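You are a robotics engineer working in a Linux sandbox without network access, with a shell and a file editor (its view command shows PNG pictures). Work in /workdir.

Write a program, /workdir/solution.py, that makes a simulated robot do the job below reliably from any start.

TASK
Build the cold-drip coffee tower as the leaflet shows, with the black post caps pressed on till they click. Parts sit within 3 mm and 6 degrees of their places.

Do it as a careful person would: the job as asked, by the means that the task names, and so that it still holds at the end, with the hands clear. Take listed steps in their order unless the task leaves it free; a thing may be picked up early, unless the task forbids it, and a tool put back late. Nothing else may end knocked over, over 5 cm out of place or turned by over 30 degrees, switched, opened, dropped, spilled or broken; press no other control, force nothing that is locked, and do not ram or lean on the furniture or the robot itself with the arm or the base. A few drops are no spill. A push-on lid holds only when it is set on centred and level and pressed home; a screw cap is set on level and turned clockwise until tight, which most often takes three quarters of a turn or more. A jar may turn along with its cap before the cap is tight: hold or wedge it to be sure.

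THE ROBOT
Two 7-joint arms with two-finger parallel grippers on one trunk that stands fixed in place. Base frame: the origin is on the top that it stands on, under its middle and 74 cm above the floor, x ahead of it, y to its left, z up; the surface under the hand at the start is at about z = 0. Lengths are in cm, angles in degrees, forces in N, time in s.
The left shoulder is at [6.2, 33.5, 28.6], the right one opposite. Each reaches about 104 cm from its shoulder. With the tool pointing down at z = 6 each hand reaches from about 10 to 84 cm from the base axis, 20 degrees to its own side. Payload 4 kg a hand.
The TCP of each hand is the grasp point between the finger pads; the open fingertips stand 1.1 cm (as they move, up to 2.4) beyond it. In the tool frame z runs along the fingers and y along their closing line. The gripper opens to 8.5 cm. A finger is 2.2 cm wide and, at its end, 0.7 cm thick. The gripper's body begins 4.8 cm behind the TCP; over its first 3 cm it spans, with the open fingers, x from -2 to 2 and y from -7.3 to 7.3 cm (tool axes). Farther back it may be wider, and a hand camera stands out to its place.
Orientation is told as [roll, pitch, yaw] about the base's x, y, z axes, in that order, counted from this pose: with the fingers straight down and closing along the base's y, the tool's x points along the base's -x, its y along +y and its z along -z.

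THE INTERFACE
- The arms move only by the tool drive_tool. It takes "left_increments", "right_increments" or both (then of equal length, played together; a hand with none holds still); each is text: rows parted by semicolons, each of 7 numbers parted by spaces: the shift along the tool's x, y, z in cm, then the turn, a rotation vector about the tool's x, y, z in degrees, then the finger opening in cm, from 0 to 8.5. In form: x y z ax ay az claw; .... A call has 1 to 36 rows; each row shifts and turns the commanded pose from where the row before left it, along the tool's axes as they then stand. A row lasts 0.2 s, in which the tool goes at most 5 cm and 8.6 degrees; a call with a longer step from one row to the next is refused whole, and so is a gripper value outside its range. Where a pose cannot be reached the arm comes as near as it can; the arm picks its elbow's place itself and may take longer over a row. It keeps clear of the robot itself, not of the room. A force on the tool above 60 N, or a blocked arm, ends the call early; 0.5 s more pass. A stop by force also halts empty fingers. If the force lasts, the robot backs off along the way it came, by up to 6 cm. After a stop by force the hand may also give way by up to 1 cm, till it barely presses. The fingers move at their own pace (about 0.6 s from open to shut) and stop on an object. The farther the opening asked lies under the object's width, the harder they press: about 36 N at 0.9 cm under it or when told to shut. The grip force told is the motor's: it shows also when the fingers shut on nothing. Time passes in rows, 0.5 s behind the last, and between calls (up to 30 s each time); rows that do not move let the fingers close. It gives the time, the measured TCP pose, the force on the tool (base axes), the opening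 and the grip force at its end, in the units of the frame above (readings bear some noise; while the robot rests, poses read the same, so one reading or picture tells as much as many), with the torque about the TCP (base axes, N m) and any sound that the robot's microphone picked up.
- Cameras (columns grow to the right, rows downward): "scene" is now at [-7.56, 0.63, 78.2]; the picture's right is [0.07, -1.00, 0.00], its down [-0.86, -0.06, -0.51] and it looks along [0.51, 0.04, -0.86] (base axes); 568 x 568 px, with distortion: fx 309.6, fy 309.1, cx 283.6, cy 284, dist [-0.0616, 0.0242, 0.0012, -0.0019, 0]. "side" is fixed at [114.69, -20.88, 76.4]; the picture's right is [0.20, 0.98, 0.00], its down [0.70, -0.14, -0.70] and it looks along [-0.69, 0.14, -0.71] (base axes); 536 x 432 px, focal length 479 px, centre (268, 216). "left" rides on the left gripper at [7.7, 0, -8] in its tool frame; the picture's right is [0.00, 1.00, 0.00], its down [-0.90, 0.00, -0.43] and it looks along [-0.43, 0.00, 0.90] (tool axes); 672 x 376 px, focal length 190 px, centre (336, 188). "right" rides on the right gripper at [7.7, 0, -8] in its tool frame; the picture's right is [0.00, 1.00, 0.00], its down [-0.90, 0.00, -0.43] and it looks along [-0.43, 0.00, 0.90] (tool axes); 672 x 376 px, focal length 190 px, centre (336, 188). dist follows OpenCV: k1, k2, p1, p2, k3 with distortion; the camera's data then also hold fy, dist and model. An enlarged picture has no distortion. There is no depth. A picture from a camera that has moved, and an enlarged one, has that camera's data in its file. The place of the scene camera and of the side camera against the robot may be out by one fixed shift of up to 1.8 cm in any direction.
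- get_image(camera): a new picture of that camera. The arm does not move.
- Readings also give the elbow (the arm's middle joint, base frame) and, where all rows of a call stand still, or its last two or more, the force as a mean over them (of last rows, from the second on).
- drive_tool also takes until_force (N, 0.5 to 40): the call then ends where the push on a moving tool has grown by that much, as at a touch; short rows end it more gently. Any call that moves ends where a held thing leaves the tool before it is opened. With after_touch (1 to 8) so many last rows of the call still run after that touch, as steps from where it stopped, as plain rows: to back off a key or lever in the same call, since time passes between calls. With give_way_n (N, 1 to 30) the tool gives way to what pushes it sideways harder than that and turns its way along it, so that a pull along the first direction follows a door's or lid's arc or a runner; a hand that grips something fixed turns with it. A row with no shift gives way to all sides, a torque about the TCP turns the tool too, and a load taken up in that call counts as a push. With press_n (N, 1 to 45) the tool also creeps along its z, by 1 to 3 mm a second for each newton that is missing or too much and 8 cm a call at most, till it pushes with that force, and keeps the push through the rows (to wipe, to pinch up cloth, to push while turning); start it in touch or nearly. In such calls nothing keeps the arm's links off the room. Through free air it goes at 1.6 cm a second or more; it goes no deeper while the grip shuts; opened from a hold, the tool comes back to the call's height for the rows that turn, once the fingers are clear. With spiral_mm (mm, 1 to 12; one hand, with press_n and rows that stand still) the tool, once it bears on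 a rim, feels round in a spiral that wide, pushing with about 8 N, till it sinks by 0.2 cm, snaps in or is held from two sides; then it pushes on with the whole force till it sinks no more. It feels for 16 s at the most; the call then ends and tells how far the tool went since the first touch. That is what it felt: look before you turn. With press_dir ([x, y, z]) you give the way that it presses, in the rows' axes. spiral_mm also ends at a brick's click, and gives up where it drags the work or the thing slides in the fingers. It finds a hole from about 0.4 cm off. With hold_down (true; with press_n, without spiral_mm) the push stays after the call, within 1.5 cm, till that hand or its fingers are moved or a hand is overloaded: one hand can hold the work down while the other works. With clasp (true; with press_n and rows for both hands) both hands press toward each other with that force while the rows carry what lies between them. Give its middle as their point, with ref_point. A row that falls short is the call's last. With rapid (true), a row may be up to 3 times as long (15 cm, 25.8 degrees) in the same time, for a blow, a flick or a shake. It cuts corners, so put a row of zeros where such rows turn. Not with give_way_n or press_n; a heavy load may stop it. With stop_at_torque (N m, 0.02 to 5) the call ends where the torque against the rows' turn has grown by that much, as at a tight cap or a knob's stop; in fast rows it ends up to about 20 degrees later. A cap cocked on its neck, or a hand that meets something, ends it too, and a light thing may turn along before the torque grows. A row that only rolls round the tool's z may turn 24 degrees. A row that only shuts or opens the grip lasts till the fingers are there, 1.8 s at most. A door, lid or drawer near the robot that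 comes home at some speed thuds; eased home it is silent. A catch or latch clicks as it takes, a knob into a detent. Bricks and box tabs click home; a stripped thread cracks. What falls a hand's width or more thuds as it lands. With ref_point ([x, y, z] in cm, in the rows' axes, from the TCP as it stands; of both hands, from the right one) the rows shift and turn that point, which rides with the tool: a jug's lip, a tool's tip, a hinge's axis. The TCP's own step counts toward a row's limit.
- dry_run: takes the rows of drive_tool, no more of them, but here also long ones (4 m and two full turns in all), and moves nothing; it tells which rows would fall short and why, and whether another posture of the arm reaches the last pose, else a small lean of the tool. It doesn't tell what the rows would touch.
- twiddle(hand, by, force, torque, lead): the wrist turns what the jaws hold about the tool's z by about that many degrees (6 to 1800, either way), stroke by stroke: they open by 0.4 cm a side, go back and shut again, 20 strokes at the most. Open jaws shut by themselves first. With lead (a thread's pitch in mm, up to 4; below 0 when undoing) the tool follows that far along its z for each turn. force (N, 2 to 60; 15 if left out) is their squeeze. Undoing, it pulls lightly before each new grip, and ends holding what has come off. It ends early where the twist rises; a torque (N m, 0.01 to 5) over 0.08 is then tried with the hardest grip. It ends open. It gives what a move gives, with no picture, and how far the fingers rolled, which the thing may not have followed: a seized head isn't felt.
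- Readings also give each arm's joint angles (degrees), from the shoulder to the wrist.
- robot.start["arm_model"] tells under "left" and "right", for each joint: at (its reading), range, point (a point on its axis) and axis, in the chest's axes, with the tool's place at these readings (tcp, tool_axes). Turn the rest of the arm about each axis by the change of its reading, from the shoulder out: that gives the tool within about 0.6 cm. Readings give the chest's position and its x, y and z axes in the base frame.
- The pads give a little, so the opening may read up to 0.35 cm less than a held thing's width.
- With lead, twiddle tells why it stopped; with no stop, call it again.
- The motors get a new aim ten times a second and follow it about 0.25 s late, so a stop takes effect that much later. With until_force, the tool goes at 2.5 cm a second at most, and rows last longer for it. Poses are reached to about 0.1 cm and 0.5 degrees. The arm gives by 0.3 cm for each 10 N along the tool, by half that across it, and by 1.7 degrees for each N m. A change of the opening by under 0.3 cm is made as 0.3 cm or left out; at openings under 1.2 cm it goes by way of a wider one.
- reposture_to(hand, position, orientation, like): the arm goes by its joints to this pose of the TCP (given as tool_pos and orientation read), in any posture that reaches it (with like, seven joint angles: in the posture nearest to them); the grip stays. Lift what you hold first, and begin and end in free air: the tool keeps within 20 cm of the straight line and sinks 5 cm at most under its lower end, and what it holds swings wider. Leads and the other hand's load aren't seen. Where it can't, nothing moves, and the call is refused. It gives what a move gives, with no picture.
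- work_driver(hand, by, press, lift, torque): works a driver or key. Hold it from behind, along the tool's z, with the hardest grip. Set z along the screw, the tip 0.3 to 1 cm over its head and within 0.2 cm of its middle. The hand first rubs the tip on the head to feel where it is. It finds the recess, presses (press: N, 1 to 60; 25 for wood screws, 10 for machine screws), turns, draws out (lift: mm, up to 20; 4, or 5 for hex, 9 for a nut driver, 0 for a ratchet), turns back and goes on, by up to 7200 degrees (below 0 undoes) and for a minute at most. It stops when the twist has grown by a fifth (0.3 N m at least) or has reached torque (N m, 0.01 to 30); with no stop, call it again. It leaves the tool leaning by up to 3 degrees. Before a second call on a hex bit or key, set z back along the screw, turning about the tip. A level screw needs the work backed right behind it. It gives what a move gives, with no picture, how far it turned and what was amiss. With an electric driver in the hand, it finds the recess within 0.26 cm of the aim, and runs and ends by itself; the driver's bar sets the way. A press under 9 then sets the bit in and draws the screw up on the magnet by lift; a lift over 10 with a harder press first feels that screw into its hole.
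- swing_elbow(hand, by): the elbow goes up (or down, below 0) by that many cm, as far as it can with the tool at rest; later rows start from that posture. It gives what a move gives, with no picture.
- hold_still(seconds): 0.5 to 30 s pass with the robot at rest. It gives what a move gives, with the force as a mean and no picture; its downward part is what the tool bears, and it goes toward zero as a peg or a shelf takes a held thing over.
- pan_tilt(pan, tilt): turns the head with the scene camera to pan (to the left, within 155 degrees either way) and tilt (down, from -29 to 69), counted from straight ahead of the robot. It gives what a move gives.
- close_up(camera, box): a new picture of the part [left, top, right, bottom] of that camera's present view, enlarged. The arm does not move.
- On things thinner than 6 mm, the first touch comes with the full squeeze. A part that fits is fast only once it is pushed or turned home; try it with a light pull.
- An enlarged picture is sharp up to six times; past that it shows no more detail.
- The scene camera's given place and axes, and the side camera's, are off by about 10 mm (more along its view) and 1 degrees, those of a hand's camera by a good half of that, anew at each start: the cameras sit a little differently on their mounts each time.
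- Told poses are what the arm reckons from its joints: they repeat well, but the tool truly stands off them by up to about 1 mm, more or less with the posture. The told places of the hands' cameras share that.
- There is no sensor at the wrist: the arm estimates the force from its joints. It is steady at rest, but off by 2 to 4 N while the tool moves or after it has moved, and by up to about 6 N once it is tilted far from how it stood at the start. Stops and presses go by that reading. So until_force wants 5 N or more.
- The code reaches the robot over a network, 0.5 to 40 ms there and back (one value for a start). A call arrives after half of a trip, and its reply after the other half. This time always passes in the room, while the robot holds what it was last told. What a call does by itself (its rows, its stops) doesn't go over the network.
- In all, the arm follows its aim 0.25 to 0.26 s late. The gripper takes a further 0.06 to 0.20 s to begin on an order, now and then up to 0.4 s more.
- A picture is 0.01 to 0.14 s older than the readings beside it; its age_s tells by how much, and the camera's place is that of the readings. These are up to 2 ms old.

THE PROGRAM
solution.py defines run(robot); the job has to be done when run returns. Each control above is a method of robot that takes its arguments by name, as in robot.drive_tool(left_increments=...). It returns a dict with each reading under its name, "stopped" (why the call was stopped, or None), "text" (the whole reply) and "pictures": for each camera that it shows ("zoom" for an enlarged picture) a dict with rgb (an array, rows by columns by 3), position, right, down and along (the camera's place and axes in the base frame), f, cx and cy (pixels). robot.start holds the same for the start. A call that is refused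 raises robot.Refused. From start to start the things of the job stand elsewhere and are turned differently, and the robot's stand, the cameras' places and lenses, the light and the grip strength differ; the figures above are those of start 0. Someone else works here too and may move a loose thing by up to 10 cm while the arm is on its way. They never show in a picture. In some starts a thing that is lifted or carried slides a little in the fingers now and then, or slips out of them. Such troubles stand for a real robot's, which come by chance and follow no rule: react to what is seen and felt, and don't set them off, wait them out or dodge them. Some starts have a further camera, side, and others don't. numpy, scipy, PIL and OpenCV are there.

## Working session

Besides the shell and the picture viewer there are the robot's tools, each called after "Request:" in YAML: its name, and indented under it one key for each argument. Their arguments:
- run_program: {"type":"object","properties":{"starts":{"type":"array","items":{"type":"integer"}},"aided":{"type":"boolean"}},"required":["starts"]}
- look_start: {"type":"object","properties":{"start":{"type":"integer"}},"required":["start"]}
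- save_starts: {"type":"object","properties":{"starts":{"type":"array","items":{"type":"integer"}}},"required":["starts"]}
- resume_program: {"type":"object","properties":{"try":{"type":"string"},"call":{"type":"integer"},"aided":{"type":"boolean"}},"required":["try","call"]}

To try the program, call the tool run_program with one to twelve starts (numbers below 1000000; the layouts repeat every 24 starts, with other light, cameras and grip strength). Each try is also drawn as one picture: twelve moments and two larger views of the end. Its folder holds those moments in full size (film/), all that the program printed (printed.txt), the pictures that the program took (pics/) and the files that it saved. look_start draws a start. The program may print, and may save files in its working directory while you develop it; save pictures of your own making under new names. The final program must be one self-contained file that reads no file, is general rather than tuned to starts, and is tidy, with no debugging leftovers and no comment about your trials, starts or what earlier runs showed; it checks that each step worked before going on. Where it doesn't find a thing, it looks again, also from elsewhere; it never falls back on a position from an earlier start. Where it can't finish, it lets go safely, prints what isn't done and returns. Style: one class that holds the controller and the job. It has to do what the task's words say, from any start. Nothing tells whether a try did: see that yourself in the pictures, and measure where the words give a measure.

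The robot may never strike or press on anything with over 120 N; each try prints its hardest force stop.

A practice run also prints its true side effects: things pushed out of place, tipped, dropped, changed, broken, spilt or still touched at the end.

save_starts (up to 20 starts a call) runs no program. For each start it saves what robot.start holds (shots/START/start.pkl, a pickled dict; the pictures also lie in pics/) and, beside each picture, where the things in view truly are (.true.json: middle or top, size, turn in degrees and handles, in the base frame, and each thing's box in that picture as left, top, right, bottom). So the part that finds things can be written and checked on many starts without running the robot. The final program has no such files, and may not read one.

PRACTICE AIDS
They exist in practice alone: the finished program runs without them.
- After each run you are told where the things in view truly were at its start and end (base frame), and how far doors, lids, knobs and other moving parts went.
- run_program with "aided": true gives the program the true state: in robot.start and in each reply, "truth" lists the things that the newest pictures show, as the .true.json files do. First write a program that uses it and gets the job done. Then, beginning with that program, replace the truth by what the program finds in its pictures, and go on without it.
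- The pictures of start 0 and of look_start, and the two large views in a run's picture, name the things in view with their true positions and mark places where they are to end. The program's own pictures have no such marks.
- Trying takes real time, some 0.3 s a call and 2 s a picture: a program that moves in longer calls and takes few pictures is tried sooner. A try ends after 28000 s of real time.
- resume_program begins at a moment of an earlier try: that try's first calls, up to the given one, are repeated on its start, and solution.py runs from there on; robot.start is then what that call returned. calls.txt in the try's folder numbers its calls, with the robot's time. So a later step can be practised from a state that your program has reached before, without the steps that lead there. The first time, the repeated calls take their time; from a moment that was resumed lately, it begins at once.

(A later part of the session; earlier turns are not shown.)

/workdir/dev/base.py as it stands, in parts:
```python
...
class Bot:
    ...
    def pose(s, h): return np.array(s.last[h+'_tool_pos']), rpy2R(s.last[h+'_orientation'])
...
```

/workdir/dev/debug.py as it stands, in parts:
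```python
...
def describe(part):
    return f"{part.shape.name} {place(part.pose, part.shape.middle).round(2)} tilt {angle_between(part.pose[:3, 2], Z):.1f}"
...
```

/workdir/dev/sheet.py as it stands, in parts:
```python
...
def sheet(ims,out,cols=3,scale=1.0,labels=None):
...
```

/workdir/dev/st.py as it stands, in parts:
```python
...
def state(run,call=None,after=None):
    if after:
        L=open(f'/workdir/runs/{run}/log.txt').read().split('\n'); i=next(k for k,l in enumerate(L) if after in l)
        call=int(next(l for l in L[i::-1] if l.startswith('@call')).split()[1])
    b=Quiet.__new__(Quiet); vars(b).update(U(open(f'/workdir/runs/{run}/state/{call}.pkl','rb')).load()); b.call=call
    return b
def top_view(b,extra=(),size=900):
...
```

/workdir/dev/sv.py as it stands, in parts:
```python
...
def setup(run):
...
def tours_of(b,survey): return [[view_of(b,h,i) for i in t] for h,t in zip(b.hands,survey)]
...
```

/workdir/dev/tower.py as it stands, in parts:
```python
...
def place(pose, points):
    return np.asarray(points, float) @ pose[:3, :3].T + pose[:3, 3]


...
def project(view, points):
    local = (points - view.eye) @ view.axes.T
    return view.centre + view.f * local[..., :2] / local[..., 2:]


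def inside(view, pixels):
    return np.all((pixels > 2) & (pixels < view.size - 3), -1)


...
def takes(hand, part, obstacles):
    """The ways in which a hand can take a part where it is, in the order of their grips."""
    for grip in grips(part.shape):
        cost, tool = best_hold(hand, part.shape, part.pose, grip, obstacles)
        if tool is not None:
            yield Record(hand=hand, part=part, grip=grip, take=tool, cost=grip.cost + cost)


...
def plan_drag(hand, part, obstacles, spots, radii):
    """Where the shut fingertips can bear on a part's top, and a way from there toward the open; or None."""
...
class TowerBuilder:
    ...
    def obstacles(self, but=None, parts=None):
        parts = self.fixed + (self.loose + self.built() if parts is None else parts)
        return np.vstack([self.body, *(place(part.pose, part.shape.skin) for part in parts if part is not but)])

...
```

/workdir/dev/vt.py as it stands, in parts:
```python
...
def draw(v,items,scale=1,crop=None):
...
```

```bash
cd /workdir/dev; cat > g17.py <<'E'
from st import *
b=state('024_start16',after='no post cap is in'); part=[p for p in b.loose if p.shape is CAP][0]
print([describe(p) for p in b.fixed[:2]],describe(part),part.pose[:3,2].round(2))
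obs=b.obstacles(but=part)
for h in b.hands:
    print(h.name,[round(w.cost,1) for w in takes(h,part,obs)][:5],plan_drag(h,part,obs,*b.spots))
cv2.imwrite('/workdir/pics/m1.png',top_view(b,[(place(part.pose,part.shape.skin),(0,160,255))])[200:,250:800])
E
python3 g17.py; cd ..; python3 - <<'E'
import cv2,numpy as np
a=cv2.imread('pics/m1.png'); b=cv2.imread('runs/024_start16/film/11_1791s.png'); print(b.shape)
b=cv2.resize(b,(int(b.shape[1]*500/b.shape[0]),500)); cv2.imwrite('pics/m1.png',np.hstack([a,b]))
E
```

```text
['base [45.31 -5.04  1.28] tilt 0.2', 'leaflet [25.97 -4.44 13.29] tilt 2.9'] post cap [ 25.48 -21.55   0.92] tilt 77.8 [0.97 0.09 0.21]
left [] None
right [] None
(400, 640, 3)
```

View /workdir/pics/m1.png

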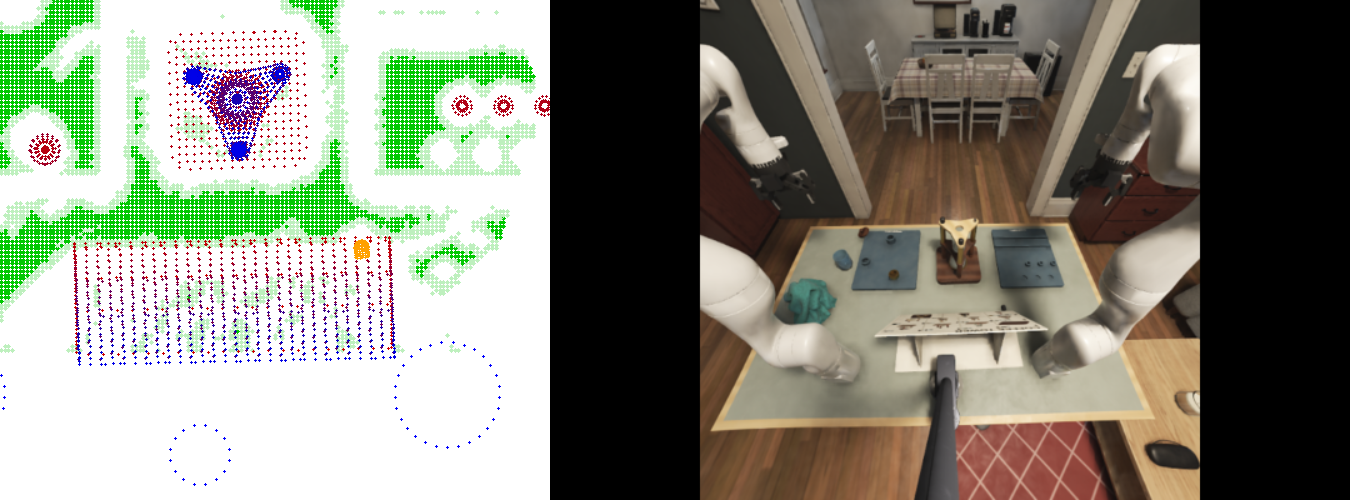

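```bash
cd /workdir/dev; cat > g18.py <<'E'
from st import *
run='024_start16'; b=state(run,after='no post cap is in'); part=[p for p in b.loose if p.shape is CAP][0]; b0,S=setup(run); sheet=b.fixed[1]
ims=[]
for k in (-2,-3):
    for v in tours_of(b0,S[k])[1]:
        if inside(v,project(v,part.pose[None,:3,3])).all(): ims.append(cv2.resize(draw(v,[(LEAFLET,sheet.pose)],2,(part.pose[:3,3],8)),(330,330))); print(v.eye.round(0))
cv2.imwrite('/workdir/pics/m1.png',np.hstack(ims[:4])[...,::-1])
E
python3 g18.py; grep -h "^leaflet" ../runs/02[34]*/log.txt
```

```text
[ 59. -36.  46.]
[57. -2. 46.]
[28.  0. 46.]
[ 37. -24.  46.]
[ 57. -51.  46.]
[ 59. -16.  46.]
[ 31. -12.  46.]
[ 37. -40.  46.]
leaflet leaflet [30.3  -2.03 12.67] tilt 0.9 0.53
leaflet leaflet [25.59 -4.77 13.28] tilt 0.2 0.75
leaflet leaflet [29.07 -4.18 13.34] tilt 0.2 0.74
leaflet leaflet [31.72 -3.85 13.29] tilt 0.2 0.74
leaflet leaflet [29.49 -3.42 13.31] tilt 0.1 0.76
leaflet leaflet [28.5  -3.35 13.29] tilt 0.1 0.66
leaflet leaflet [28.88  4.49 13.27] tilt 0.2 0.59
leaflet leaflet [26.32 -2.46 13.34] tilt 0.2 0.70
leaflet leaflet [27.82 -3.3  13.29] tilt 0.3 0.73
leaflet leaflet [25.97 -4.44 13.29] tilt 2.9 0.53
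leaflet leaflet [29.64 -4.99 13.26] tilt 1.6 0.58
leaflet leaflet [29.8   2.27 13.29] tilt 0.1 0.70
leaflet leaflet [27.26 -3.89 13.31] tilt 0.2 0.73
leaflet leaflet [28.02 -3.17 13.34] tilt 0.3 0.71
```

View /workdir/pics/m1.png

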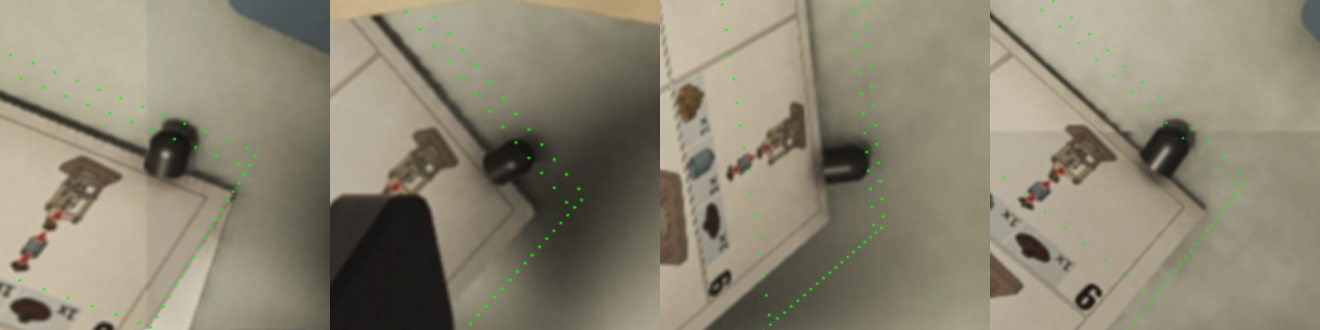

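```bash
cd /workdir; wc -l src/*; cat dev/drops.json; cat src/g_job.py
```

```text
   16 src/a_head.py
  109 src/b_geom.py
  214 src/c_shapes.py
  187 src/d_vision.py
  234 src/e_search.py
  217 src/f_planning.py
  811 src/g_job.py
 1788 total
{"rows":28,"most":1,"carafe":0.3,"walnut post":0.2,"walnut shelf":0.15,"brewing cup":0.3,"steel filter":0.25,"brass post":0.2,"maple shelf":0.25,"post cap":0.3,"brass dripper":0.6,"water funnel":0.6,"funnel lid":0.6}
# -------------------------------------------------------------------- the job

PICTURE = np.array([672, 376])
PARKING = (44, 44, 38)
PLAIN_POSTURE = [0, 10, 0, 85, 0, 87, 0]
STATIONS = [(57, 44, 38), (58, 14, 38), (32, 12, 38), (36, 34, 38)]
CALIBRATION_VIEWS = [(30, 0, 0), (20, 45, 0), (30, 110, 5), (20, -45, 0), (30, -110, -5)]
SURVEY_AREA = np.array([(2, -12), (86, 66)])
GLIMPSED, FOUND, SURE, FOUND_CLOSE = 0.18, 0.27, 0.38, 0.4
TOUCH_FORCE, DRAG_FORCE, SEAT_FORCES, CLICK_FORCES = 8, 7, (15, 25), (25, 35, 45, 45)
ARM_GIVE = 0.03
LAST_SHOVE = 1.6
PLAY = 0.06
AWKWARD = 18
SETBACKS_PER_STEP, SHIFTS_PER_PART = 9, 5


class Setback(Exception):
    """A step did not work out and has to be begun anew."""


class TowerBuilder:
    """Drives both arms, looks with their cameras, and builds the tower."""

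    def __init__(self, robot):
        self.robot = robot
        self.reading = robot.start
        self.hands = [self.describe_hand("left", 1), self.describe_hand("right", -1)]
        self.body = np.vstack([column((-2, 0), 4, 70), *(column(hand.shoulder, 7, 36) for hand in self.hands)])
        self.base = Record(shape=BASE, pose=None)
        self.steps = leaflet_steps(self.base)
        self.fixed, self.loose, self.ghosts = [], [], []
        self.first_views, self.first_stock = [], []
        self.spots, self.shifts = None, Counter()

    def describe_hand(self, name, side):
        start = self.robot.start
        joints, picture = start["arm_model"][name]["point"], start["pictures"][name]
        hand = Record(name=name, side=side, opening=8.5, load=None, grip=None, held=None, failures=[],
                      shoulder=np.add(start["chest position"], (*joints[0][:2], joints[1][2])),
                      focal=picture["f"], mount_error=np.eye(4), centre=None)
        hand.mount = inverse(self.tool(hand)) @ self.told_camera(picture)
        return hand

    # Readings and moves

    def tool(self, hand):
        turned_by = Rotation.from_euler("xyz", self.reading[hand.name + "_orientation"], degrees=True)
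        return frame(self.reading[hand.name + "_tool_pos"], turned_by.as_matrix() @ FINGERS_DOWN)

    def width(self, hand):
        return min(self.reading[hand.name + "_width"], 8.5)

    def holds(self, hand):
        return hand.load is not None and self.width(hand) > 0.25

    def is_at(self, hand, pose, shift, angle):
        miss = inverse(pose) @ self.tool(hand)
        return np.linalg.norm(miss[:3, 3]) < shift and np.linalg.norm(turn_of(miss[:3, :3])) < angle

    def drive(self, hand, rows, **options):
        """Play rows of shifts and turns; True if none of them was cut short."""
        for first in range(0, len(rows), 36):
            text = "; ".join(" ".join(f"{value:.4f}" for value in (*row, hand.opening)) for row in rows[first:][:36])
            self.reading = self.robot.drive_tool(**{hand.name + "_increments": text}, **options)
            self.listen()
            self.log_reply(options)
            if self.reading["stopped"]:
                return False
        return True

    def listen(self):
        """Note the click of the cap whose turn it is."""
        step = self.next_step()
        if step and step.shape is CAP and any(word in str(self.reading.get("heard")) for word in ("snap", "click")):
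            step.clicked = True

    def move(self, hand, poses, pace=3.6, **options):
        """Go through the poses at so many cm a row, slowing down at corners."""
        rows, last, last_way = [], self.tool(hand), np.zeros(3)
        for pose in poses:
            step, way = inverse(last) @ pose, (pose - last)[:3, 3]
            twist = turn_of(step[:3, :3])
            count = int(np.ceil(max(np.linalg.norm(way), np.linalg.norm(twist) / 2.2) / pace - 0.01))
            if count > 0:
                rows += [np.zeros(6)] * bool(unit(way) @ last_way < 0.5 and way.any() and last_way.any())
                rows += [np.r_[turn(-twist * k / count) @ step[:3, 3], twist] / count for k in range(count)]
                last, last_way = pose, unit(way)
        return self.drive(hand, rows + [np.zeros(6)], **options)

    def settle(self, hand, goal):
        """Take out what a move has left between the tool and its goal."""
        for _ in range(3):
            if not self.is_at(hand, goal, 0.06, 0.4):
                self.log("      settle", (self.tool(hand) - goal)[:3, 3].round(2), turn_of((inverse(goal) @ self.tool(hand))[:3, :3]).round(1))
                self.move(hand, [goal], 0.6)
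        if not self.is_at(hand, goal, 0.3, 2):
            raise Setback(f"the {hand.name} hand falls short")

    def rise(self, hand, height, pace=3.6):
        self.move(hand, [shifted(self.tool(hand), height * Z)], pace)

    def feel_down(self, hand, way):
        self.move(hand, [shifted(self.tool(hand), -way * Z)], 0.2, until_force=TOUCH_FORCE)

    def press_down(self, hand, force, **options):
        """Push down with this force, and ease off again."""
        self.drive(hand, np.zeros((8, 6)), press_n=force, press_dir=(-self.tool(hand)[2, :3]).tolist(), **options)
        self.log("   pressing", self.tool(hand)[:3, 3].round(2), self.reading[hand.name + "_contact_force"])
        self.rise(hand, ARM_GIVE * max(self.reading[hand.name + "_contact_force"][2], 0), 0.3)

    def set_fingers(self, hand, opening):
        hand.opening = float(np.clip(opening, 0, 8.5))
        self.drive(hand, np.zeros((2, 6)))

    def built(self):
        return [step.part for step in self.steps if step.part]

    def obstacles(self, but=None, parts=None):
        parts = self.fixed + (self.loose + self.built() if parts is None else parts)
        return np.vstack([self.body, *(place(part.pose, part.shape.skin) for part in parts if part is not but)])

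    @staticmethod
    def load_points(hand):
        return None if hand.load is None else place(hand.held, hand.load.shape.skin)

    def route(self, hand, goal):
        return plan_route(hand.shoulder, self.tool(hand), goal, max(hand.opening, self.width(hand)),
                          self.obstacles(), self.load_points(hand))

    def travel(self, hand, goal):
        """Go to a pose through free air."""
        poses = self.route(hand, goal)
        if poses is None and not self.is_parked(hand):
            self.unfold(hand)
            poses = self.route(hand, goal)
        if poses is None:
            raise Setback(f"the {hand.name} hand finds no free way")
        if not self.move(hand, poses):
            raise Setback(self.reading["stopped"])
        if not self.is_at(hand, goal, 1.2, 4):
            self.log("short", goal[:3, 3].round(1), turn_of(inverse(goal)[:3, :3] @ self.tool(hand)[:3, :3]).round(1), self.reading["text"][:900])
            raise Setback(f"the {hand.name} hand falls short")

    @staticmethod
    def upright(hand, position, twist=0):
        """A pose with the fingers down and the camera on the side away from the shoulder."""
        return frame(position, turn(Z * (180 + twist + bearing(position - hand.shoulder))) @ FINGERS_DOWN)

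    def parking(self, hand):
        return self.upright(hand, np.multiply(PARKING, (1, hand.side, 1)))

    def unfold(self, hand):
        """Rise clear of everything and take the plain elbow-up posture at the parking place."""
        self.rise(hand, max(PARKING[2] + 4 - self.tool(hand)[2, 3], 0))
        goal = self.parking(hand)
        self.reading = self.robot.reposture_to(hand=hand.name, position=goal[:3, 3].tolist(), like=PLAIN_POSTURE,
                                               orientation=[0, 0, float(bearing(-goal[:3, 0]))])

    def twist_of_arm(self, hand):
        """The largest angle among the joints that turn the arm about its own length."""
        return np.abs(self.reading[hand.name + "_joint angles"][:6:2]).max()

    def is_parked(self, hand):
        return self.is_at(hand, self.parking(hand), 1.2, 5)

    def park(self, hand):
        try:
            if not self.is_parked(hand):
                self.travel(hand, self.parking(hand))
        except Setback:
            self.unfold(hand)
        if self.twist_of_arm(hand) > 45:
            self.unfold(hand)

    # Pictures

    @staticmethod
    def told_camera(picture):
        return frame(picture["position"], np.c_[picture["right"], picture["down"], picture["along"]])

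    def view_from(self, hand, tool):
        """What the hand's camera would take in at this pose of the tool."""
        return make_view(tool @ hand.mount @ hand.mount_error, hand.focal, PICTURE / 2, PICTURE, tool,
                         self.width(hand), self.load_points(hand))

    def enlarge(self, hand, corner, size):
        return self.robot.close_up(camera=hand.name, box=np.r_[corner, corner + size].tolist())["pictures"]["zoom"]

    def as_view(self, hand, picture, rgb, distance):
        view = make_view(self.told_camera(picture) @ hand.mount_error, picture["f"], (picture["cx"], picture["cy"]),
                         rgb.shape[1::-1], self.tool(hand), self.width(hand), self.load_points(hand))
        return with_picture(view, rgb, distance)

    def panorama(self, hand):
        """All that the camera sees ahead of the fingers, three times enlarged."""
        size = PICTURE / 3
        tiles = [[self.enlarge(hand, size * (across, down), size) for across in range(3)] for down in range(2)]
        rgb = np.vstack([np.hstack([tile["rgb"] for tile in row]) for row in tiles])
        return self.as_view(hand, tiles[0][0], rgb, self.tool(hand)[2, 3] + 8)

    def close_view(self, hand, parts, margin=0.8):
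        """An enlarged picture of the parts."""
        view = self.view_from(hand, self.tool(hand))
        points = np.vstack([place(part.pose, part.shape.edges[:, :3]) for part in parts])
        distance = max(np.median((points - view.eye) @ view.axes[2]), 5)
        pixels = project(view, points).clip(0, PICTURE)
        extent = np.ptp(pixels, axis=0) + 2 * margin * hand.focal / distance
        size = PICTURE * np.clip(np.max(extent / PICTURE), 1 / 6, 1)
        picture = self.enlarge(hand, ((pixels.min(0) + pixels.max(0) - size) / 2).clip(0, PICTURE - size), size)
        return self.as_view(hand, picture, picture["rgb"], distance)

    def look_at(self, hand, parts, near, margin=0.8):
        """Pictures of the parts from two good places round a pose of the tool, with the fingers down."""
        places, level = [], turn_onto(near[:3, 2], -Z) @ near[:3, :3]
        for shift in grid((-10, -5, 0, 5, 10), span(12, 6), (0, 4, 9, 16)):
            tool = frame(near[:3, 3] + level @ (shift * (1, 1, -1)), level)
            if posture(hand.shoulder, tool)[0] > 1:
                shown = np.mean([share_shown(part, self.view_from(hand, tool)) for part in parts])
                places.append((shown - 0.012 * np.linalg.norm(shift * (1, 1, 1.5)), tool))
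        views, obstacles, opening = [], self.obstacles(), max(hand.opening, self.width(hand))
        for _, tool in sorted(places, key=lambda entry: -entry[0]):
            if (len(views) < 2 and all(np.linalg.norm((tool - view.tool)[:2, 3]) > 9 for view in views)
                    and clearance(tool, opening, obstacles, TRAY_TOP, self.load_points(hand)) > 1.5
                    and (not views or self.route(hand, tool))):
                self.travel(hand, tool)
                views.append(self.close_view(hand, parts, margin))
        if not views:
            raise Setback(f"the {hand.name} hand finds no place to look from")
        return views

    # Finding things

    def tour(self, hand, attempt):
        """Panoramas of the hand's side of the table, each attempt from other places."""
        shift = (5 * heading(140 * attempt) - 4 * X) * bool(attempt)
        views = []
        for station in STATIONS:
            tool = self.upright(hand, (station + shift) * (1, hand.side, 1), (0, 35, -35)[attempt % 3])
            if self.route(hand, tool):
                self.travel(hand, tool)
                views.append(self.panorama(hand))
        return views

    def calibrate(self, hand, panoramas):
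        """Find the base, and from views all round it how the hand's camera truly sits."""
        stances = upright_stances(BASE, [0])
        base = max((part for view in panoramas for part in find(BASE, stances, [view], (10, -40), (80, 40), 2)),
                   key=lambda part: part.score)
        if base.score < FOUND:
            raise Setback("the base is not to be seen")
        base.pose = frame(base.pose[:3, 3] * (1, 1, 0), turn(Z * bearing(base.pose[:3, 0])))
        views = []
        for height, twist, aside in CALIBRATION_VIEWS:
            tool = self.upright(hand, base.pose[:3, 3] + (0, aside, height), twist)
            if self.route(hand, tool):
                self.travel(hand, tool)
                views.append(self.close_view(hand, [base], 1.5))
                self.fit_mount(hand, base, views, 1.2, panoramas)
        self.fit_mount(hand, base, views + panoramas, 0.4, [])
        self.log(hand.name, "mount", hand.mount_error[:3, 3].round(2), turn_of(hand.mount_error[:3, :3]).round(2), base.pose[:3, 3].round(2), [round(float(support(BASE, base.pose, [v])), 2) for v in views])
        if len(views) < 3 or min(support(BASE, base.pose, [view]) for view in views) < 0.45:
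            hand.mount_error = np.eye(4)
            raise Setback("the views of the base do not agree")
        self.base.pose, hand.centre = base.pose, base.pose[:3, 3]

    @staticmethod
    def fit_mount(hand, base, views, reach, others):
        before = frame(views[0].eye, views[0].axes.T)
        base.pose = fit(BASE, base.pose, views, (1, 1, 0.001, 0.01, 0.01, 3), reach, calibrate=True)
        change = inverse(before) @ frame(views[0].eye, views[0].axes.T)
        hand.mount_error = hand.mount_error @ change
        for view in others:
            camera = frame(view.eye, view.axes.T) @ change
            view.eye, view.axes = camera[:3, 3], camera[:3, :3].T

    def get_ready(self, attempt):
        """Calibrate both cameras, and find the base, the leaflet and the parts."""
        for hand in sorted(self.hands, key=lambda hand: hand.side * self.tool(hand)[1, 3]):
            self.unfold(hand)
        tours = []
        for hand in self.hands:
            tours.append(self.tour(hand, attempt))
            self.calibrate(hand, tours[-1])
            self.park(hand)
        stances = upright_stances(LEAFLET, [0])
        sheet = max((part for views in tours for part in find(LEAFLET, stances, views, (0, -45), (60, 45), 4)),
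                    key=lambda part: part.score)
        self.log("leaflet", describe(sheet), f"{sheet.score:.2f}")
< truncated lines 300-518 >
...         self.set_down(plan.hand, [plan.target])
        return plan is not None

    def drag_clear(self, part):
        """Drag a part that leaves the fingers no room toward the open, with the shut fingertips on top of it."""
        obstacles = self.obstacles(but=part)
        drags = [drag for hand in self.hands if (drag := plan_drag(hand, part, obstacles, *self.spots))]
        if not drags:
            return
        hand = min(drags, key=lambda drag: drag.cost).hand
        self.clear_way(hand)
        seen = self.relocate(part, self.look_at(hand, [part], self.upright(hand, part.pose[:3, 3] + 10 * Z), 2.5), 2)
        drag = seen and plan_drag(hand, part, obstacles, *self.spots)
        if not drag:
            self.ghosts.append(Record(**vars(part)))
            return
        self.log("drag", describe(part), drag.way.round(1), f"lean {angle_between(drag.tool[:3, 2], -Z):.0f}")
        hand.failures.append(drag.tool)
        self.set_fingers(hand, 0)
        self.travel(hand, drag.tool @ frame(-3 * Z))
        self.move(hand, [shifted(drag.tool, -0.3 * Z)], 0.2, until_force=DRAG_FORCE)
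        self.move(hand, [shifted(self.tool(hand), drag.way)], 0.4,
                  press_n=DRAG_FORCE, press_dir=(-self.tool(hand)[2, :3]).tolist())
        self.move(hand, [self.tool(hand) @ frame(-4 * Z)], 1.2)

    def clear_way(self, hand):
        """Get the other hand out of this one's way, and this one's arm untwisted."""
        for other in self.hands:
            if other is not hand or self.twist_of_arm(hand) > 110:
                self.park(other)

    def pick(self, plan, lift):
        """Measure the plan's part from close by, grip it and lift it."""
        hand, part = plan.hand, plan.part
        self.log(f"{part.shape.name}, {hand.name} hand, t {self.reading['t']}", self.reading[hand.name + "_joint angles"])
        self.clear_way(hand)
        hand.opening = plan.grip.opening
        try:
            views = self.look_at(hand, [part], shifted(plan.take, 8 * Z), 2.5)
            seen = self.relocate(part, views, 2)
            self.keep("near", views, [part])
            if not seen:
                raise Setback(f"the {part.shape.name} has gone from its place")
            closer = self.choose([part], [hand], plan.target)
            if closer is None:
                raise Setback(f"the fingers find no room at the {part.shape.name}")
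            plan = closer
            self.log("  ", describe(part), f"cost {plan.cost:.1f} grip {plan.grip.cost:.1f} pitch {angle_between(plan.grip.tool[:3, 2], -Z):.0f} lean {angle_between(plan.take[:3, 2], -Z):.0f}")
            self.grasp(plan)
        except Setback:
            hand.failures.append(plan.take)
            self.ghosts.append(Record(shape=part.shape, pose=part.pose))
            raise
        self.loose = [other for other in self.loose if other is not part]
        hand.load, hand.held = part, inverse(self.tool(hand)) @ part.pose
        self.rise(hand, 2.5, 0.8)
        self.rise(hand, lift - 2.5)
        self.measure_load(hand)

    def grasp(self, plan):
        hand, part = plan.hand, plan.part
        hand.grip, hand.opening = plan.grip, plan.grip.opening
        clear = backed_off(plan.take, part, plan.grip)
        self.travel(hand, clear)
        self.settle(hand, clear)
        self.confirm(hand, part)
        try:
            if not self.move(hand, [plan.take], 0.5, until_force=TOUCH_FORCE):
                self.log("   met at", (inverse(plan.take) @ self.tool(hand))[:3, 3].round(2), self.reading[hand.name + "_contact_force"])
                if not self.is_at(hand, plan.take, plan.grip.bite + 0.4, 4):
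                    raise Setback(f"the fingers met something at the {part.shape.name}")
            self.confirm(hand, part)
            self.set_fingers(hand, 0)
            self.log("   grip", self.width(hand), self.reading[hand.name + "_grasp_force"], self.reading[hand.name + "_contact_force"], (inverse(plan.take) @ self.tool(hand))[:3, 3].round(2))
            if abs(self.width(hand) - plan.grip.width) > min(0.6, plan.grip.width / 2):
                raise Setback(f"the fingers did not close on the {part.shape.name}")
        except Setback:
            self.let_go(hand, part)
            raise

    def let_go(self, hand, part):
        self.set_fingers(hand, hand.grip.opening)
        hand.load = None
        self.move(hand, [backed_off(self.tool(hand), part, hand.grip)], 1.2)

    def hold_at(self, hand, pose):
        """The best pose of the tool that has the hand's load at this pose, or None."""
        grip = Record(**{**vars(hand.grip), "tool": inverse(hand.held)})
        return best_hold(hand, hand.load.shape, pose, grip, self.obstacles())[1]

    def set_down(self, hand, rests):
        """Leave the hand's load on the table, at the first of these poses that the hand can bring it to."""
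        part = hand.load
        tool = next((tool for pose in rests if (tool := self.hold_at(hand, pose)) is not None), None)
        if tool is None:
            raise Setback(f"the {part.shape.name} cannot be set down from this grip")
        self.travel(hand, shifted(tool, 3 * Z))
        pose = tool @ hand.held
        self.measure_load(hand)
        self.move(hand, [shifted(pose, 2 * Z) @ inverse(hand.held)], 0.8)
        self.feel_down(hand, 2.5 + TRAY_TOP)
        part.pose, part.handy = self.tool(hand) @ hand.held, False
        self.log("   set down", describe(part), self.reading[hand.name + "_contact_force"])
        self.loose.append(part)
        self.let_go(hand, part)
        part.pose = settled(part.shape, part.pose)
        if not self.relocate(part, self.look_at(hand, [part], shifted(self.tool(hand), 3 * Z), 3), 3):
            raise Setback(f"the {part.shape.name} did not stay where it was put")

    def height_over(self, hand, step):
        return (self.tool(hand) @ hand.held - seat_of(step))[2, 3]

    def line_up(self, hand, step, like):
        """Bring the part to just above the mouth of its seat, the tool turned most like a given pose.

        The seat's play is used to lead the tower back toward the middle of its base.
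        """
        def above(height):
            drift = (np.mean([under.part.pose[:3, 3] for under in step.on], 0) - hand.centre) * (1, 1, 0)
            seat = shifted(aligned(step.shape, seat_of(step), like @ hand.held), -np.clip(drift / 2, -PLAY, PLAY))
            return shifted(seat, (step.depth + height) * Z) @ inverse(hand.held)

        self.measure_bearers(hand, step, above(3))
        self.measure_load(hand)
        self.travel(hand, above(2.5))
        self.measure_load(hand)
        self.move(hand, [above(0.4)], 0.8)
        self.settle(hand, above(0.4))

    def lower(self, hand, step, force):
        """Lower the part into its seat, and press it in where it sticks; True if it went home."""
        def sticks(height):
            return not step.clicked and self.height_over(hand, step) > height

        self.feel_down(hand, self.height_over(hand, step))
        self.log("   touch at", (self.tool(hand) @ hand.held - seat_of(step))[:3, 3].round(2), self.reading[hand.name + "_contact_force"], f"lean {angle_between(self.tool(hand)[:3, 2], -Z):.0f}")
        if step.shape is CAP and self.holds(hand):
            self.press_down(hand, SEAT_FORCES[0])
        for spiral in ({}, {"spiral_mm": 4}):
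            if sticks(SEATED * 2 / 3):
                self.measure_load(hand)
            if sticks(SEATED if spiral or step.shape is CAP else SEATED * 2 / 3):
                self.press_down(hand, force, **spiral)
                self.log("   pressed to", spiral, (self.tool(hand) @ hand.held - seat_of(step))[:3, 3].round(2), self.reading[hand.name + "_contact_force"])
        if not step.clicked and (abs(self.height_over(hand, step)) > SEATED or not self.holds(hand)):
            self.measure_load(hand)
        return step.clicked or -2 * SEATED <= self.height_over(hand, step) <= SEATED

    def put(self, hand, step):
        part, like = hand.load, self.hold_at(hand, seat_of(step))
        if like is None:
            raise Setback(f"the {part.shape.name} cannot be seated from this grip")
        try:
            for force in SEAT_FORCES:
                self.line_up(hand, step, like)
                if self.lower(hand, step, force):
                    part.pose, step.part = self.tool(hand) @ hand.held, part
                    return self.let_go(hand, part)
                self.rise(hand, step.depth + 3 - self.height_over(hand, step), 0.8)
            raise Setback(f"the {part.shape.name} does not go into its seat")
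        except Setback:
            if self.holds(hand):
                hand.failures.append(like)
            raise

    def check(self, hand, step, near):
        """Look, from round a pose of the tool, that the part sits in its place."""
        part = step.part
        views = self.look_at(hand, [part], near)
        seen = self.relocate(part, views, 0.8)
        self.log("   check", part.shape.name, (part.pose - seat_of(step))[:3, 3].round(2), f"tilt {angle_between(part.pose[:3, 2], Z):.1f}")
        self.log_truth(hand, part)
        self.keep("check", views, [part])
        if seen and not is_home(part, step):
            self.measure_bearers(hand, step, self.tool(hand))
        if not step.clicked and not (seen and is_home(part, step)):
            self.doubt(step)
            raise Setback(f"the {part.shape.name} does not sit in its place")

    def nearer_hand(self, part):
        """The empty hand that is nearer to a part, with its way cleared."""
        hand = min((hand for hand in self.hands if not hand.load),
                   key=lambda hand: np.linalg.norm(part.pose[:3, 3] - hand.shoulder))
        self.clear_way(hand)
        return hand

    def inspect(self, step):
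        hand = self.nearer_hand(step.part)
        self.check(hand, step, self.upright(hand, place(step.part.pose, Z * (step.shape.height + 5))))

    def click_home(self, step):
        """Press on a cap's crown with the shut fingertips, harder and harder, till it clicks."""
        hand = self.nearer_hand(step.part)
        self.set_fingers(hand, 0)
        above = self.upright(hand, place(step.part.pose, Z * (CAP.height + tip_reach(0) + 1.2)))
        self.travel(hand, above)
        self.settle(hand, above)
        self.feel_down(hand, 2)
        self.log(f"   crown at {self.tool(hand)[2, 3] - above[2, 3] + 1.2:.2f}")
        for force in CLICK_FORCES:
            if not step.clicked:
                self.press_down(hand, force)
                self.log(f"   {force} N: {self.tool(hand)[2, 3] - above[2, 3] + 1.2:.2f}", step.clicked, self.reading[hand.name + "_contact_force"])
        if not step.clicked:
            self.rise(hand, -LAST_SHOVE, 0.15)
            self.log("   shove", step.clicked, self.reading[hand.name + "_contact_force"])
        self.move(hand, [above], 0.8)
        self.set_fingers(hand, 4)
        self.check(hand, step, shifted(above, 3 * Z))
        if not step.clicked:
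            raise Setback("the post cap does not click")

    def fetch(self, step):
        """Take up a part for the step; gives the hand that holds it."""
        for part in sorted(self.loose, key=lambda part: part.shape is step.shape):
            while self.shifts[part.shape.name] < SHIFTS_PER_PART and self.make_handy(part):
                pass
        plan = self.choose([part for part in self.loose if part.shape is step.shape], self.hands, seat_of(step))
        if plan is None:
            for part in [part for part in self.loose if part.shape is step.shape][:1]:
                self.drag_clear(part)
            raise Setback(f"no {step.shape.name} is in sight and reach")
        self.pick(plan, max(step.depth + 1.5, 5))
        return plan.hand

    def build_in(self, step):
        """Do a step; a part that is found in its seat already is only looked at."""
        seated = [part for part in self.loose if part.shape is step.shape and is_home(part, step)]
        if seated and not step.part:
            self.loose = [part for part in self.loose if part is not seated[0]]
            step.part = seated[0]
            self.inspect(step)
        elif not step.part:
            hand = next((hand for hand in self.hands if hand.load), None) or self.fetch(step)
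            self.put(hand, step)
            self.check(hand, step, shifted(self.tool(hand), 3 * Z))
        if not is_done(step):
            self.click_home(step)

    # Setbacks and the whole job

    def withdraw(self):
        """Take both hands out of the way, with what they still hold."""
        for hand in self.hands:
            if not self.holds(hand):
                hand.load = None
            if not self.is_parked(hand):
                self.rise(hand, 4, 1.2)
            self.park(hand)
            if not hand.load:
                hand.opening = 8.5

    def empty_hands(self):
        for hand in self.hands:
            if hand.load:
                self.set_down(hand, [*self.free_rests(hand.load), hand.load.pose])
                self.park(hand)

    def recover(self, step, attempt):
        """After a setback, find out anew where things are and that the tower is still whole."""
        self.withdraw()
        if attempt % 2 == 0 or any(hand.load and hand.load.shape is not step.shape for hand in self.hands):
            self.empty_hands()
        self.survey(max(attempt - 1, 0))
        for built in self.exposed():
            self.inspect(built)

    def build(self):
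        setbacks, troubled = Counter(), False
        while (step := self.next_step()) and setbacks[id(step)] <= SETBACKS_PER_STEP:
            attempt = setbacks[id(step)]
            try:
                self.checkpoint(troubled)
                if not self.fixed:
                    self.get_ready(attempt)
                elif troubled:
                    self.recover(step, attempt)
                else:
                    self.build_in(step)
                troubled = False
            except (Setback, self.robot.Refused) as setback:
                print(f"Setback at the {step.shape.name}: {setback}")
                self.log("SETBACK", setback, self.reading["t"])
                setbacks[id(step)] += 1
                troubled = True
        self.finish()

    def finish(self):
        try:
            self.withdraw()
            self.empty_hands()
        except (Setback, self.robot.Refused) as setback:
            print(f"Setback at the end: {setback}")
        for hand in self.hands:
            if hand.load:
                self.feel_down(hand, self.tool(hand)[2, 3])
                self.let_go(hand, Record(shape=hand.load.shape, pose=self.tool(hand) @ hand.held))
                self.rise(hand, PARKING[2] - self.tool(hand)[2, 3])
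        missing = [step.shape.name for step in self.steps if not is_done(step)]
        print("Not built in: " + ", ".join(missing) if missing else "The tower is built.")


def run(robot):
    TowerBuilder(robot).build()
```

```bash
cd /workdir; sed -n 298,520p src/g_job.py
```

```text
        """Look the table over anew."""
        tours = []
        for hand in self.hands:
            tours.append(self.tour(hand, attempt))
            self.park(hand)
        self.follow_base(sum(tours, []))
        if not any(hand.load for hand in self.hands):
            self.take_stock(tours, 14 + 5 * attempt)

    def follow_base(self, views):
        """Find the base again; what stands on it has moved with it."""
        def agreement(change):
            return np.mean([support(part.shape, change @ part.pose, views) for part in tower])

        tower, middle = [self.base, *self.built()], self.base.pose[:2, 3]
        found = find(BASE, upright_stances(BASE, [0]), views, middle - 12, middle + 12, 3)[0].pose
        changes = [frame(found[:3, 3] * (1, 1, 0), turn(Z * (bearing(found[:3, 0]) + quarter)))
                   @ inverse(self.base.pose) for quarter in (0, 90, 180, 270)]
        change = max(changes, key=agreement)
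        self.log("base", found[:3, 3].round(2), f"{agreement(change):.2f} old {agreement(np.eye(4)):.2f}")
        if agreement(change) > agreement(np.eye(4)) + 0.06:
            for part in tower:
                part.pose = change @ part.pose
            for hand in self.hands:
                hand.centre = place(change, hand.centre)

    def take_stock(self, tours, count):
        """Find the parts that are still to be built in, from each hand's panoramas."""
        wanted = Counter(step.shape.name for step in self.steps if not step.part)
        shapes = {step.shape.name: step.shape for step in self.steps if not step.part}
        candidates, everywhere = list(self.loose), sum(tours, [])
        for part in candidates:
            part.pose = fit(part.shape, part.pose, everywhere, (0.1, 0.1, 0.05, 1, 1, 1), 0.25)
            part.score = max(likeness(part.shape, part.pose, views) for views in tours)
            part.merit = self.merit(part)
        for shape in shapes.values():
            candidates += self.look_for(shape, find_at_rest, tours, count)
        sure = Counter(part.shape.name for part in self.select(candidates, wanted) if part.merit > SURE)
        for name in wanted - sure:
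            self.log("lacking", name)
            candidates += self.look_for(shapes[name], find_propped, tours, count // 2)
        for part in self.select(candidates, wanted + Counter(3 * list(wanted - sure)), GLIMPSED):
            if not is_upright(part.pose):
                views = max(tours, key=lambda views: support(part.shape, part.pose, views))
                part.pose = refined(part, views, 2.5)
                part.score = likeness(part.shape, part.pose, views)
                part.merit = self.merit(part)
        self.loose = self.select(candidates, wanted)
        landmarks = [part.pose[:3, 3] for part in self.fixed + (self.first_stock or self.loose)]
        self.spots = bare_spots(everywhere, landmarks + [hand.shoulder for hand in self.hands])
        self.log_stock(candidates)

    def look_for(self, shape, finder, tours, count):
        """Candidates for a part on the table and, if its turn has come, on the tower."""
        found, step, middle = [], self.next_step(), self.base.pose[:2, 3]
        for hand, views in zip(self.hands, tours):
            found += finder(shape, (0, TRAY_TOP), views, *np.sort(SURVEY_AREA * (1, hand.side), 0), count)
        decks = [part.pose[2, 3] + part.shape.height for part in self.built() if part.shape.folds]
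        for floor in [seat_of(step)[2, 3], BASE_TOP, *decks] * (shape is step.shape):
            found += finder(shape, [floor], sum(tours, []), middle - 10, middle + 10, 3)
        for part in found:
            part.merit = self.merit(part)
        return found

    def merit(self, part):
        """A candidate's score, less what speaks against it: earlier failures, its pose, and edges that were there before."""
        def matches(others):
            return sum(other.shape is part.shape and same_thing(part, other) for other in others)

        merit = part.score * plausibility(part.shape, part.pose) * 0.7 ** matches(self.ghosts)
        merit *= 1 if is_upright(part.pose) else 0.9
        if part.score > FOUND and self.first_views and not matches(self.first_stock):
            merit *= 1 - 0.8 * np.clip(likeness(part.shape, part.pose, self.first_views) / part.score - 0.25, 0, 0.75)
        return merit

    def select(self, candidates, wanted, least=FOUND):
        """The best candidates, as many of each kind as are wanted."""
        chosen = []
        for part in sorted(candidates, key=lambda part: -part.merit):
            if (part.score > least and sum(other.shape is part.shape for other in chosen) < wanted[part.shape.name]
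                    and not any(same_thing(part, other) for other in self.built() + chosen)):
                chosen.append(part)
        return chosen

    def relocate(self, part, views, reach):
        """Measure a part anew near where it was; True if it is there."""
        pose = refined(part, views, reach)
        self.log(f"   relocate {support(part.shape, pose, views):.2f} tint {tint_match(part.shape, pose, views):.2f}", (pose - part.pose)[:3, 3].round(2))
        seen = support(part.shape, pose, views) > FOUND_CLOSE and tint_match(part.shape, pose, views) > 0.3
        if seen:
            part.pose = pose
        return seen

    def confirm(self, hand, part):
        """A last look that the part still lies where it was measured."""
        view = self.close_view(hand, [part])
        pose = fit(part.shape, part.pose, [view], (0.05, 0.05, 0.05, 0.5, 0.5, 0.5), 0.15)
        self.log(f"   confirm {support(part.shape, pose, [view]):.2f}", (pose - part.pose)[:3, 3].round(2))
        self.keep("confirm", [view], [part])
        if support(part.shape, pose, [view]) < FOUND and share_shown(part, view) > 0.25:
            raise Setback(f"the {part.shape.name} has been moved")

    def measure_bearers(self, hand, step, near):
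        """Measure the parts that bear a step's part, from round a pose of the tool."""
        bearers = [under.part for under in step.on]
        views = self.look_at(hand, bearers, near)
        self.keep("seat", views, bearers)
        for under, part in zip(step.on, bearers):
            pose = fit(part.shape, part.pose, views, (0.3, 0.3, 0.04, 1, 1, 1.5), 0.4)
            self.log("   bearer", describe(Record(shape=part.shape, pose=pose)), f"{support(part.shape, pose, views):.2f} moved", (pose - part.pose)[:3, 3].round(2))
            if support(part.shape, pose, views) < 0.2:
                self.doubt(under)
                raise Setback(f"the {part.shape.name} is not where it was")
            part.pose = pose

    def measure_load(self, hand):
        """Measure how the part lies in the fingers, where it may have slid or swung."""
        shape, tool = hand.load.shape, self.tool(hand)
        if not self.holds(hand):
            raise Setback(f"the {shape.name} is not in the fingers")
        view = self.close_view(hand, [Record(shape=shape, pose=tool @ hand.held)], 1.2)
        view.load, pad = None, tip_reach(hand.grip.width) * Z
        best = fit(shape, tool @ hand.held, [view], (0.05, 0.04, 0.1, 0.3, 0.5, 0.5), 0.3, tool[:3, :3])
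        best_score = max(support(shape, best, [view]), 0.2) + 0.06
        for slide, swing in grid((0, 0.4, 0.9, 1.4, 1.9, 2.4, -0.4), (0, 5, -5, 12, -12, 22, -22)):
            guess = shifted(tool @ frame(pad, turn(Y * swing)) @ frame(-pad) @ hand.held, -slide * Z)
            pose = fit(shape, guess, [view], (0.08, 0.04, 0.3, 0.3, 2, 1), 0.3, tool[:3, :3])
            score = support(shape, pose, [view]) - 0.02 * abs(slide) - 0.02 * abs(swing) / shape.height
            if score > best_score:
                best, best_score = pose, score
        self.log_held(hand, best, support(shape, best, [view]), view)
        hand.held = inverse(tool) @ best

    # Handling

    def next_step(self):
        return next((step for step in self.steps if not is_done(step)), None)

    def exposed(self):
        """The steps whose parts are built in, but neither covered nor clicked fast."""
        return [step for step in self.steps if step.part and not step.clicked
                and not any(other.part and among(step, other.covers) for other in self.steps)]

    def doubt(self, step):
        """Count a step's part as loose again, if it is exposed."""
        if among(step, self.exposed()):
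            self.loose.append(step.part)
            step.part = None

    def choose(self, parts, hands, target, budget=COST_LIMIT):
        """The best plan to bring one of the parts to a pose, or None; one that is there already comes first."""
        def effort(plan):
            way = np.linalg.norm((plan.part.pose - target)[:2, 3])
            return plan.cost + min(way, 12) + np.linalg.norm(plan.part.pose[:3, 3] - plan.hand.shoulder) / 40

        plans = []
        for part in parts:
            obstacles = self.obstacles(but=part)
            plans += [plan_transfer(takes(hand, part, obstacles), target, obstacles, budget) for hand in hands]
        return min(filter(None, plans), key=effort, default=None)

    def is_handy(self, shape, pose):
        """Whether a part at this pose can be built in with ease when its turn comes."""
        turn_index = max(k for k, step in enumerate(self.steps) if step.shape is shape)
        tower, part = finished_tower(self.base), Record(shape=shape, pose=pose)
        later = [other for other in self.loose if among(other.shape, [top.shape for top in tower[turn_index + 1:]])]
        obstacles = self.obstacles(parts=tower[:turn_index] + later)
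        return any(plan_transfer(takes(hand, part, obstacles), tower[turn_index].pose, obstacles, AWKWARD)
                   for hand in self.hands)

    def free_rests(self, part):
        """Poses on bare spots of the table in which the part could be left, the roomiest first."""
        spots, radii = self.spots
        others = cKDTree(self.obstacles(but=part, parts=finished_tower(self.base) + self.loose))
        room = np.minimum(others.query(spots + 2 * Z)[0], others.query(spots + 12 * Z)[0] - 3)
        nearest, tried, found = cKDTree(spots), np.flatnonzero(radii > 1.8)[::3], []
        for rest, own_merit in rests_of(part.shape):
            footprint = place(rest, part.shape.skin[::len(part.shape.skin) // 40 + 1]) * (1, 1, 0)
            margins = np.minimum(radii, room - 1)[nearest.query(spots[tried, None] + footprint)[1]].min(1)
            merit = 3 * np.minimum(margins, 3.5) + np.minimum(room[tried], 14) - np.abs(spots[tried, 0] - 45) / 8
            merit[margins < 0.9] = -np.inf
            for _ in range(4):
                if merit.max(initial=-np.inf) > -np.inf:
                    spot = spots[tried[np.argmax(merit)]]
                    found.append((merit.max() + own_merit, shifted(rest, spot)))
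                    merit[np.linalg.norm(spots[tried] - spot, axis=1) < 12] = -np.inf
        return [pose for _, pose in sorted(found, key=lambda entry: -entry[0])]

    def plan_shift(self, part):
        """A plan to leave an awkward part where it is handy, or at least less overturned; or None."""
        obstacles, second_best, least_tilt = self.obstacles(but=part), None, tilt_of(part.pose) - 20
        ways = [list(takes(hand, part, obstacles)) for hand in self.hands]
        for pose in self.free_rests(part) if any(ways) else ():
            plans = [plan_transfer(ways_of_hand, pose, obstacles) for ways_of_hand in ways]
            plan = min(filter(None, plans), key=lambda plan: plan.cost, default=None)
            rest = settled(part.shape, pose)
            if plan and self.is_handy(part.shape, rest):
                return plan
            if plan and tilt_of(rest) < least_tilt:
                second_best, least_tilt = plan, tilt_of(rest)
        return second_best

    def make_handy(self, part):
        """Shift a part that lies badly, or that the tower would shut in, if that can be done now."""
        part.handy = part.handy or self.is_handy(part.shape, part.pose)
        plan = None if part.handy else self.plan_shift(part)
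        if plan:
            self.log("shift to", describe(Record(shape=part.shape, pose=plan.target)))
            self.shifts[part.shape.name] += 1
            self.pick(plan, 5)
            self.set_down(plan.hand, [plan.target])
        return plan is not None

    def drag_clear(self, part):
        """Drag a part that leaves the fingers no room toward the open, with the shut fingertips on top of it."""
        obstacles = self.obstacles(but=part)
        drags = [drag for hand in self.hands if (drag := plan_drag(hand, part, obstacles, *self.spots))]
        if not drags:
            return
        hand = min(drags, key=lambda drag: drag.cost).hand
        self.clear_way(hand)
        seen = self.relocate(part, self.look_at(hand, [part], self.upright(hand, part.pose[:3, 3] + 10 * Z), 2.5), 2)
        drag = seen and plan_drag(hand, part, obstacles, *self.spots)
```

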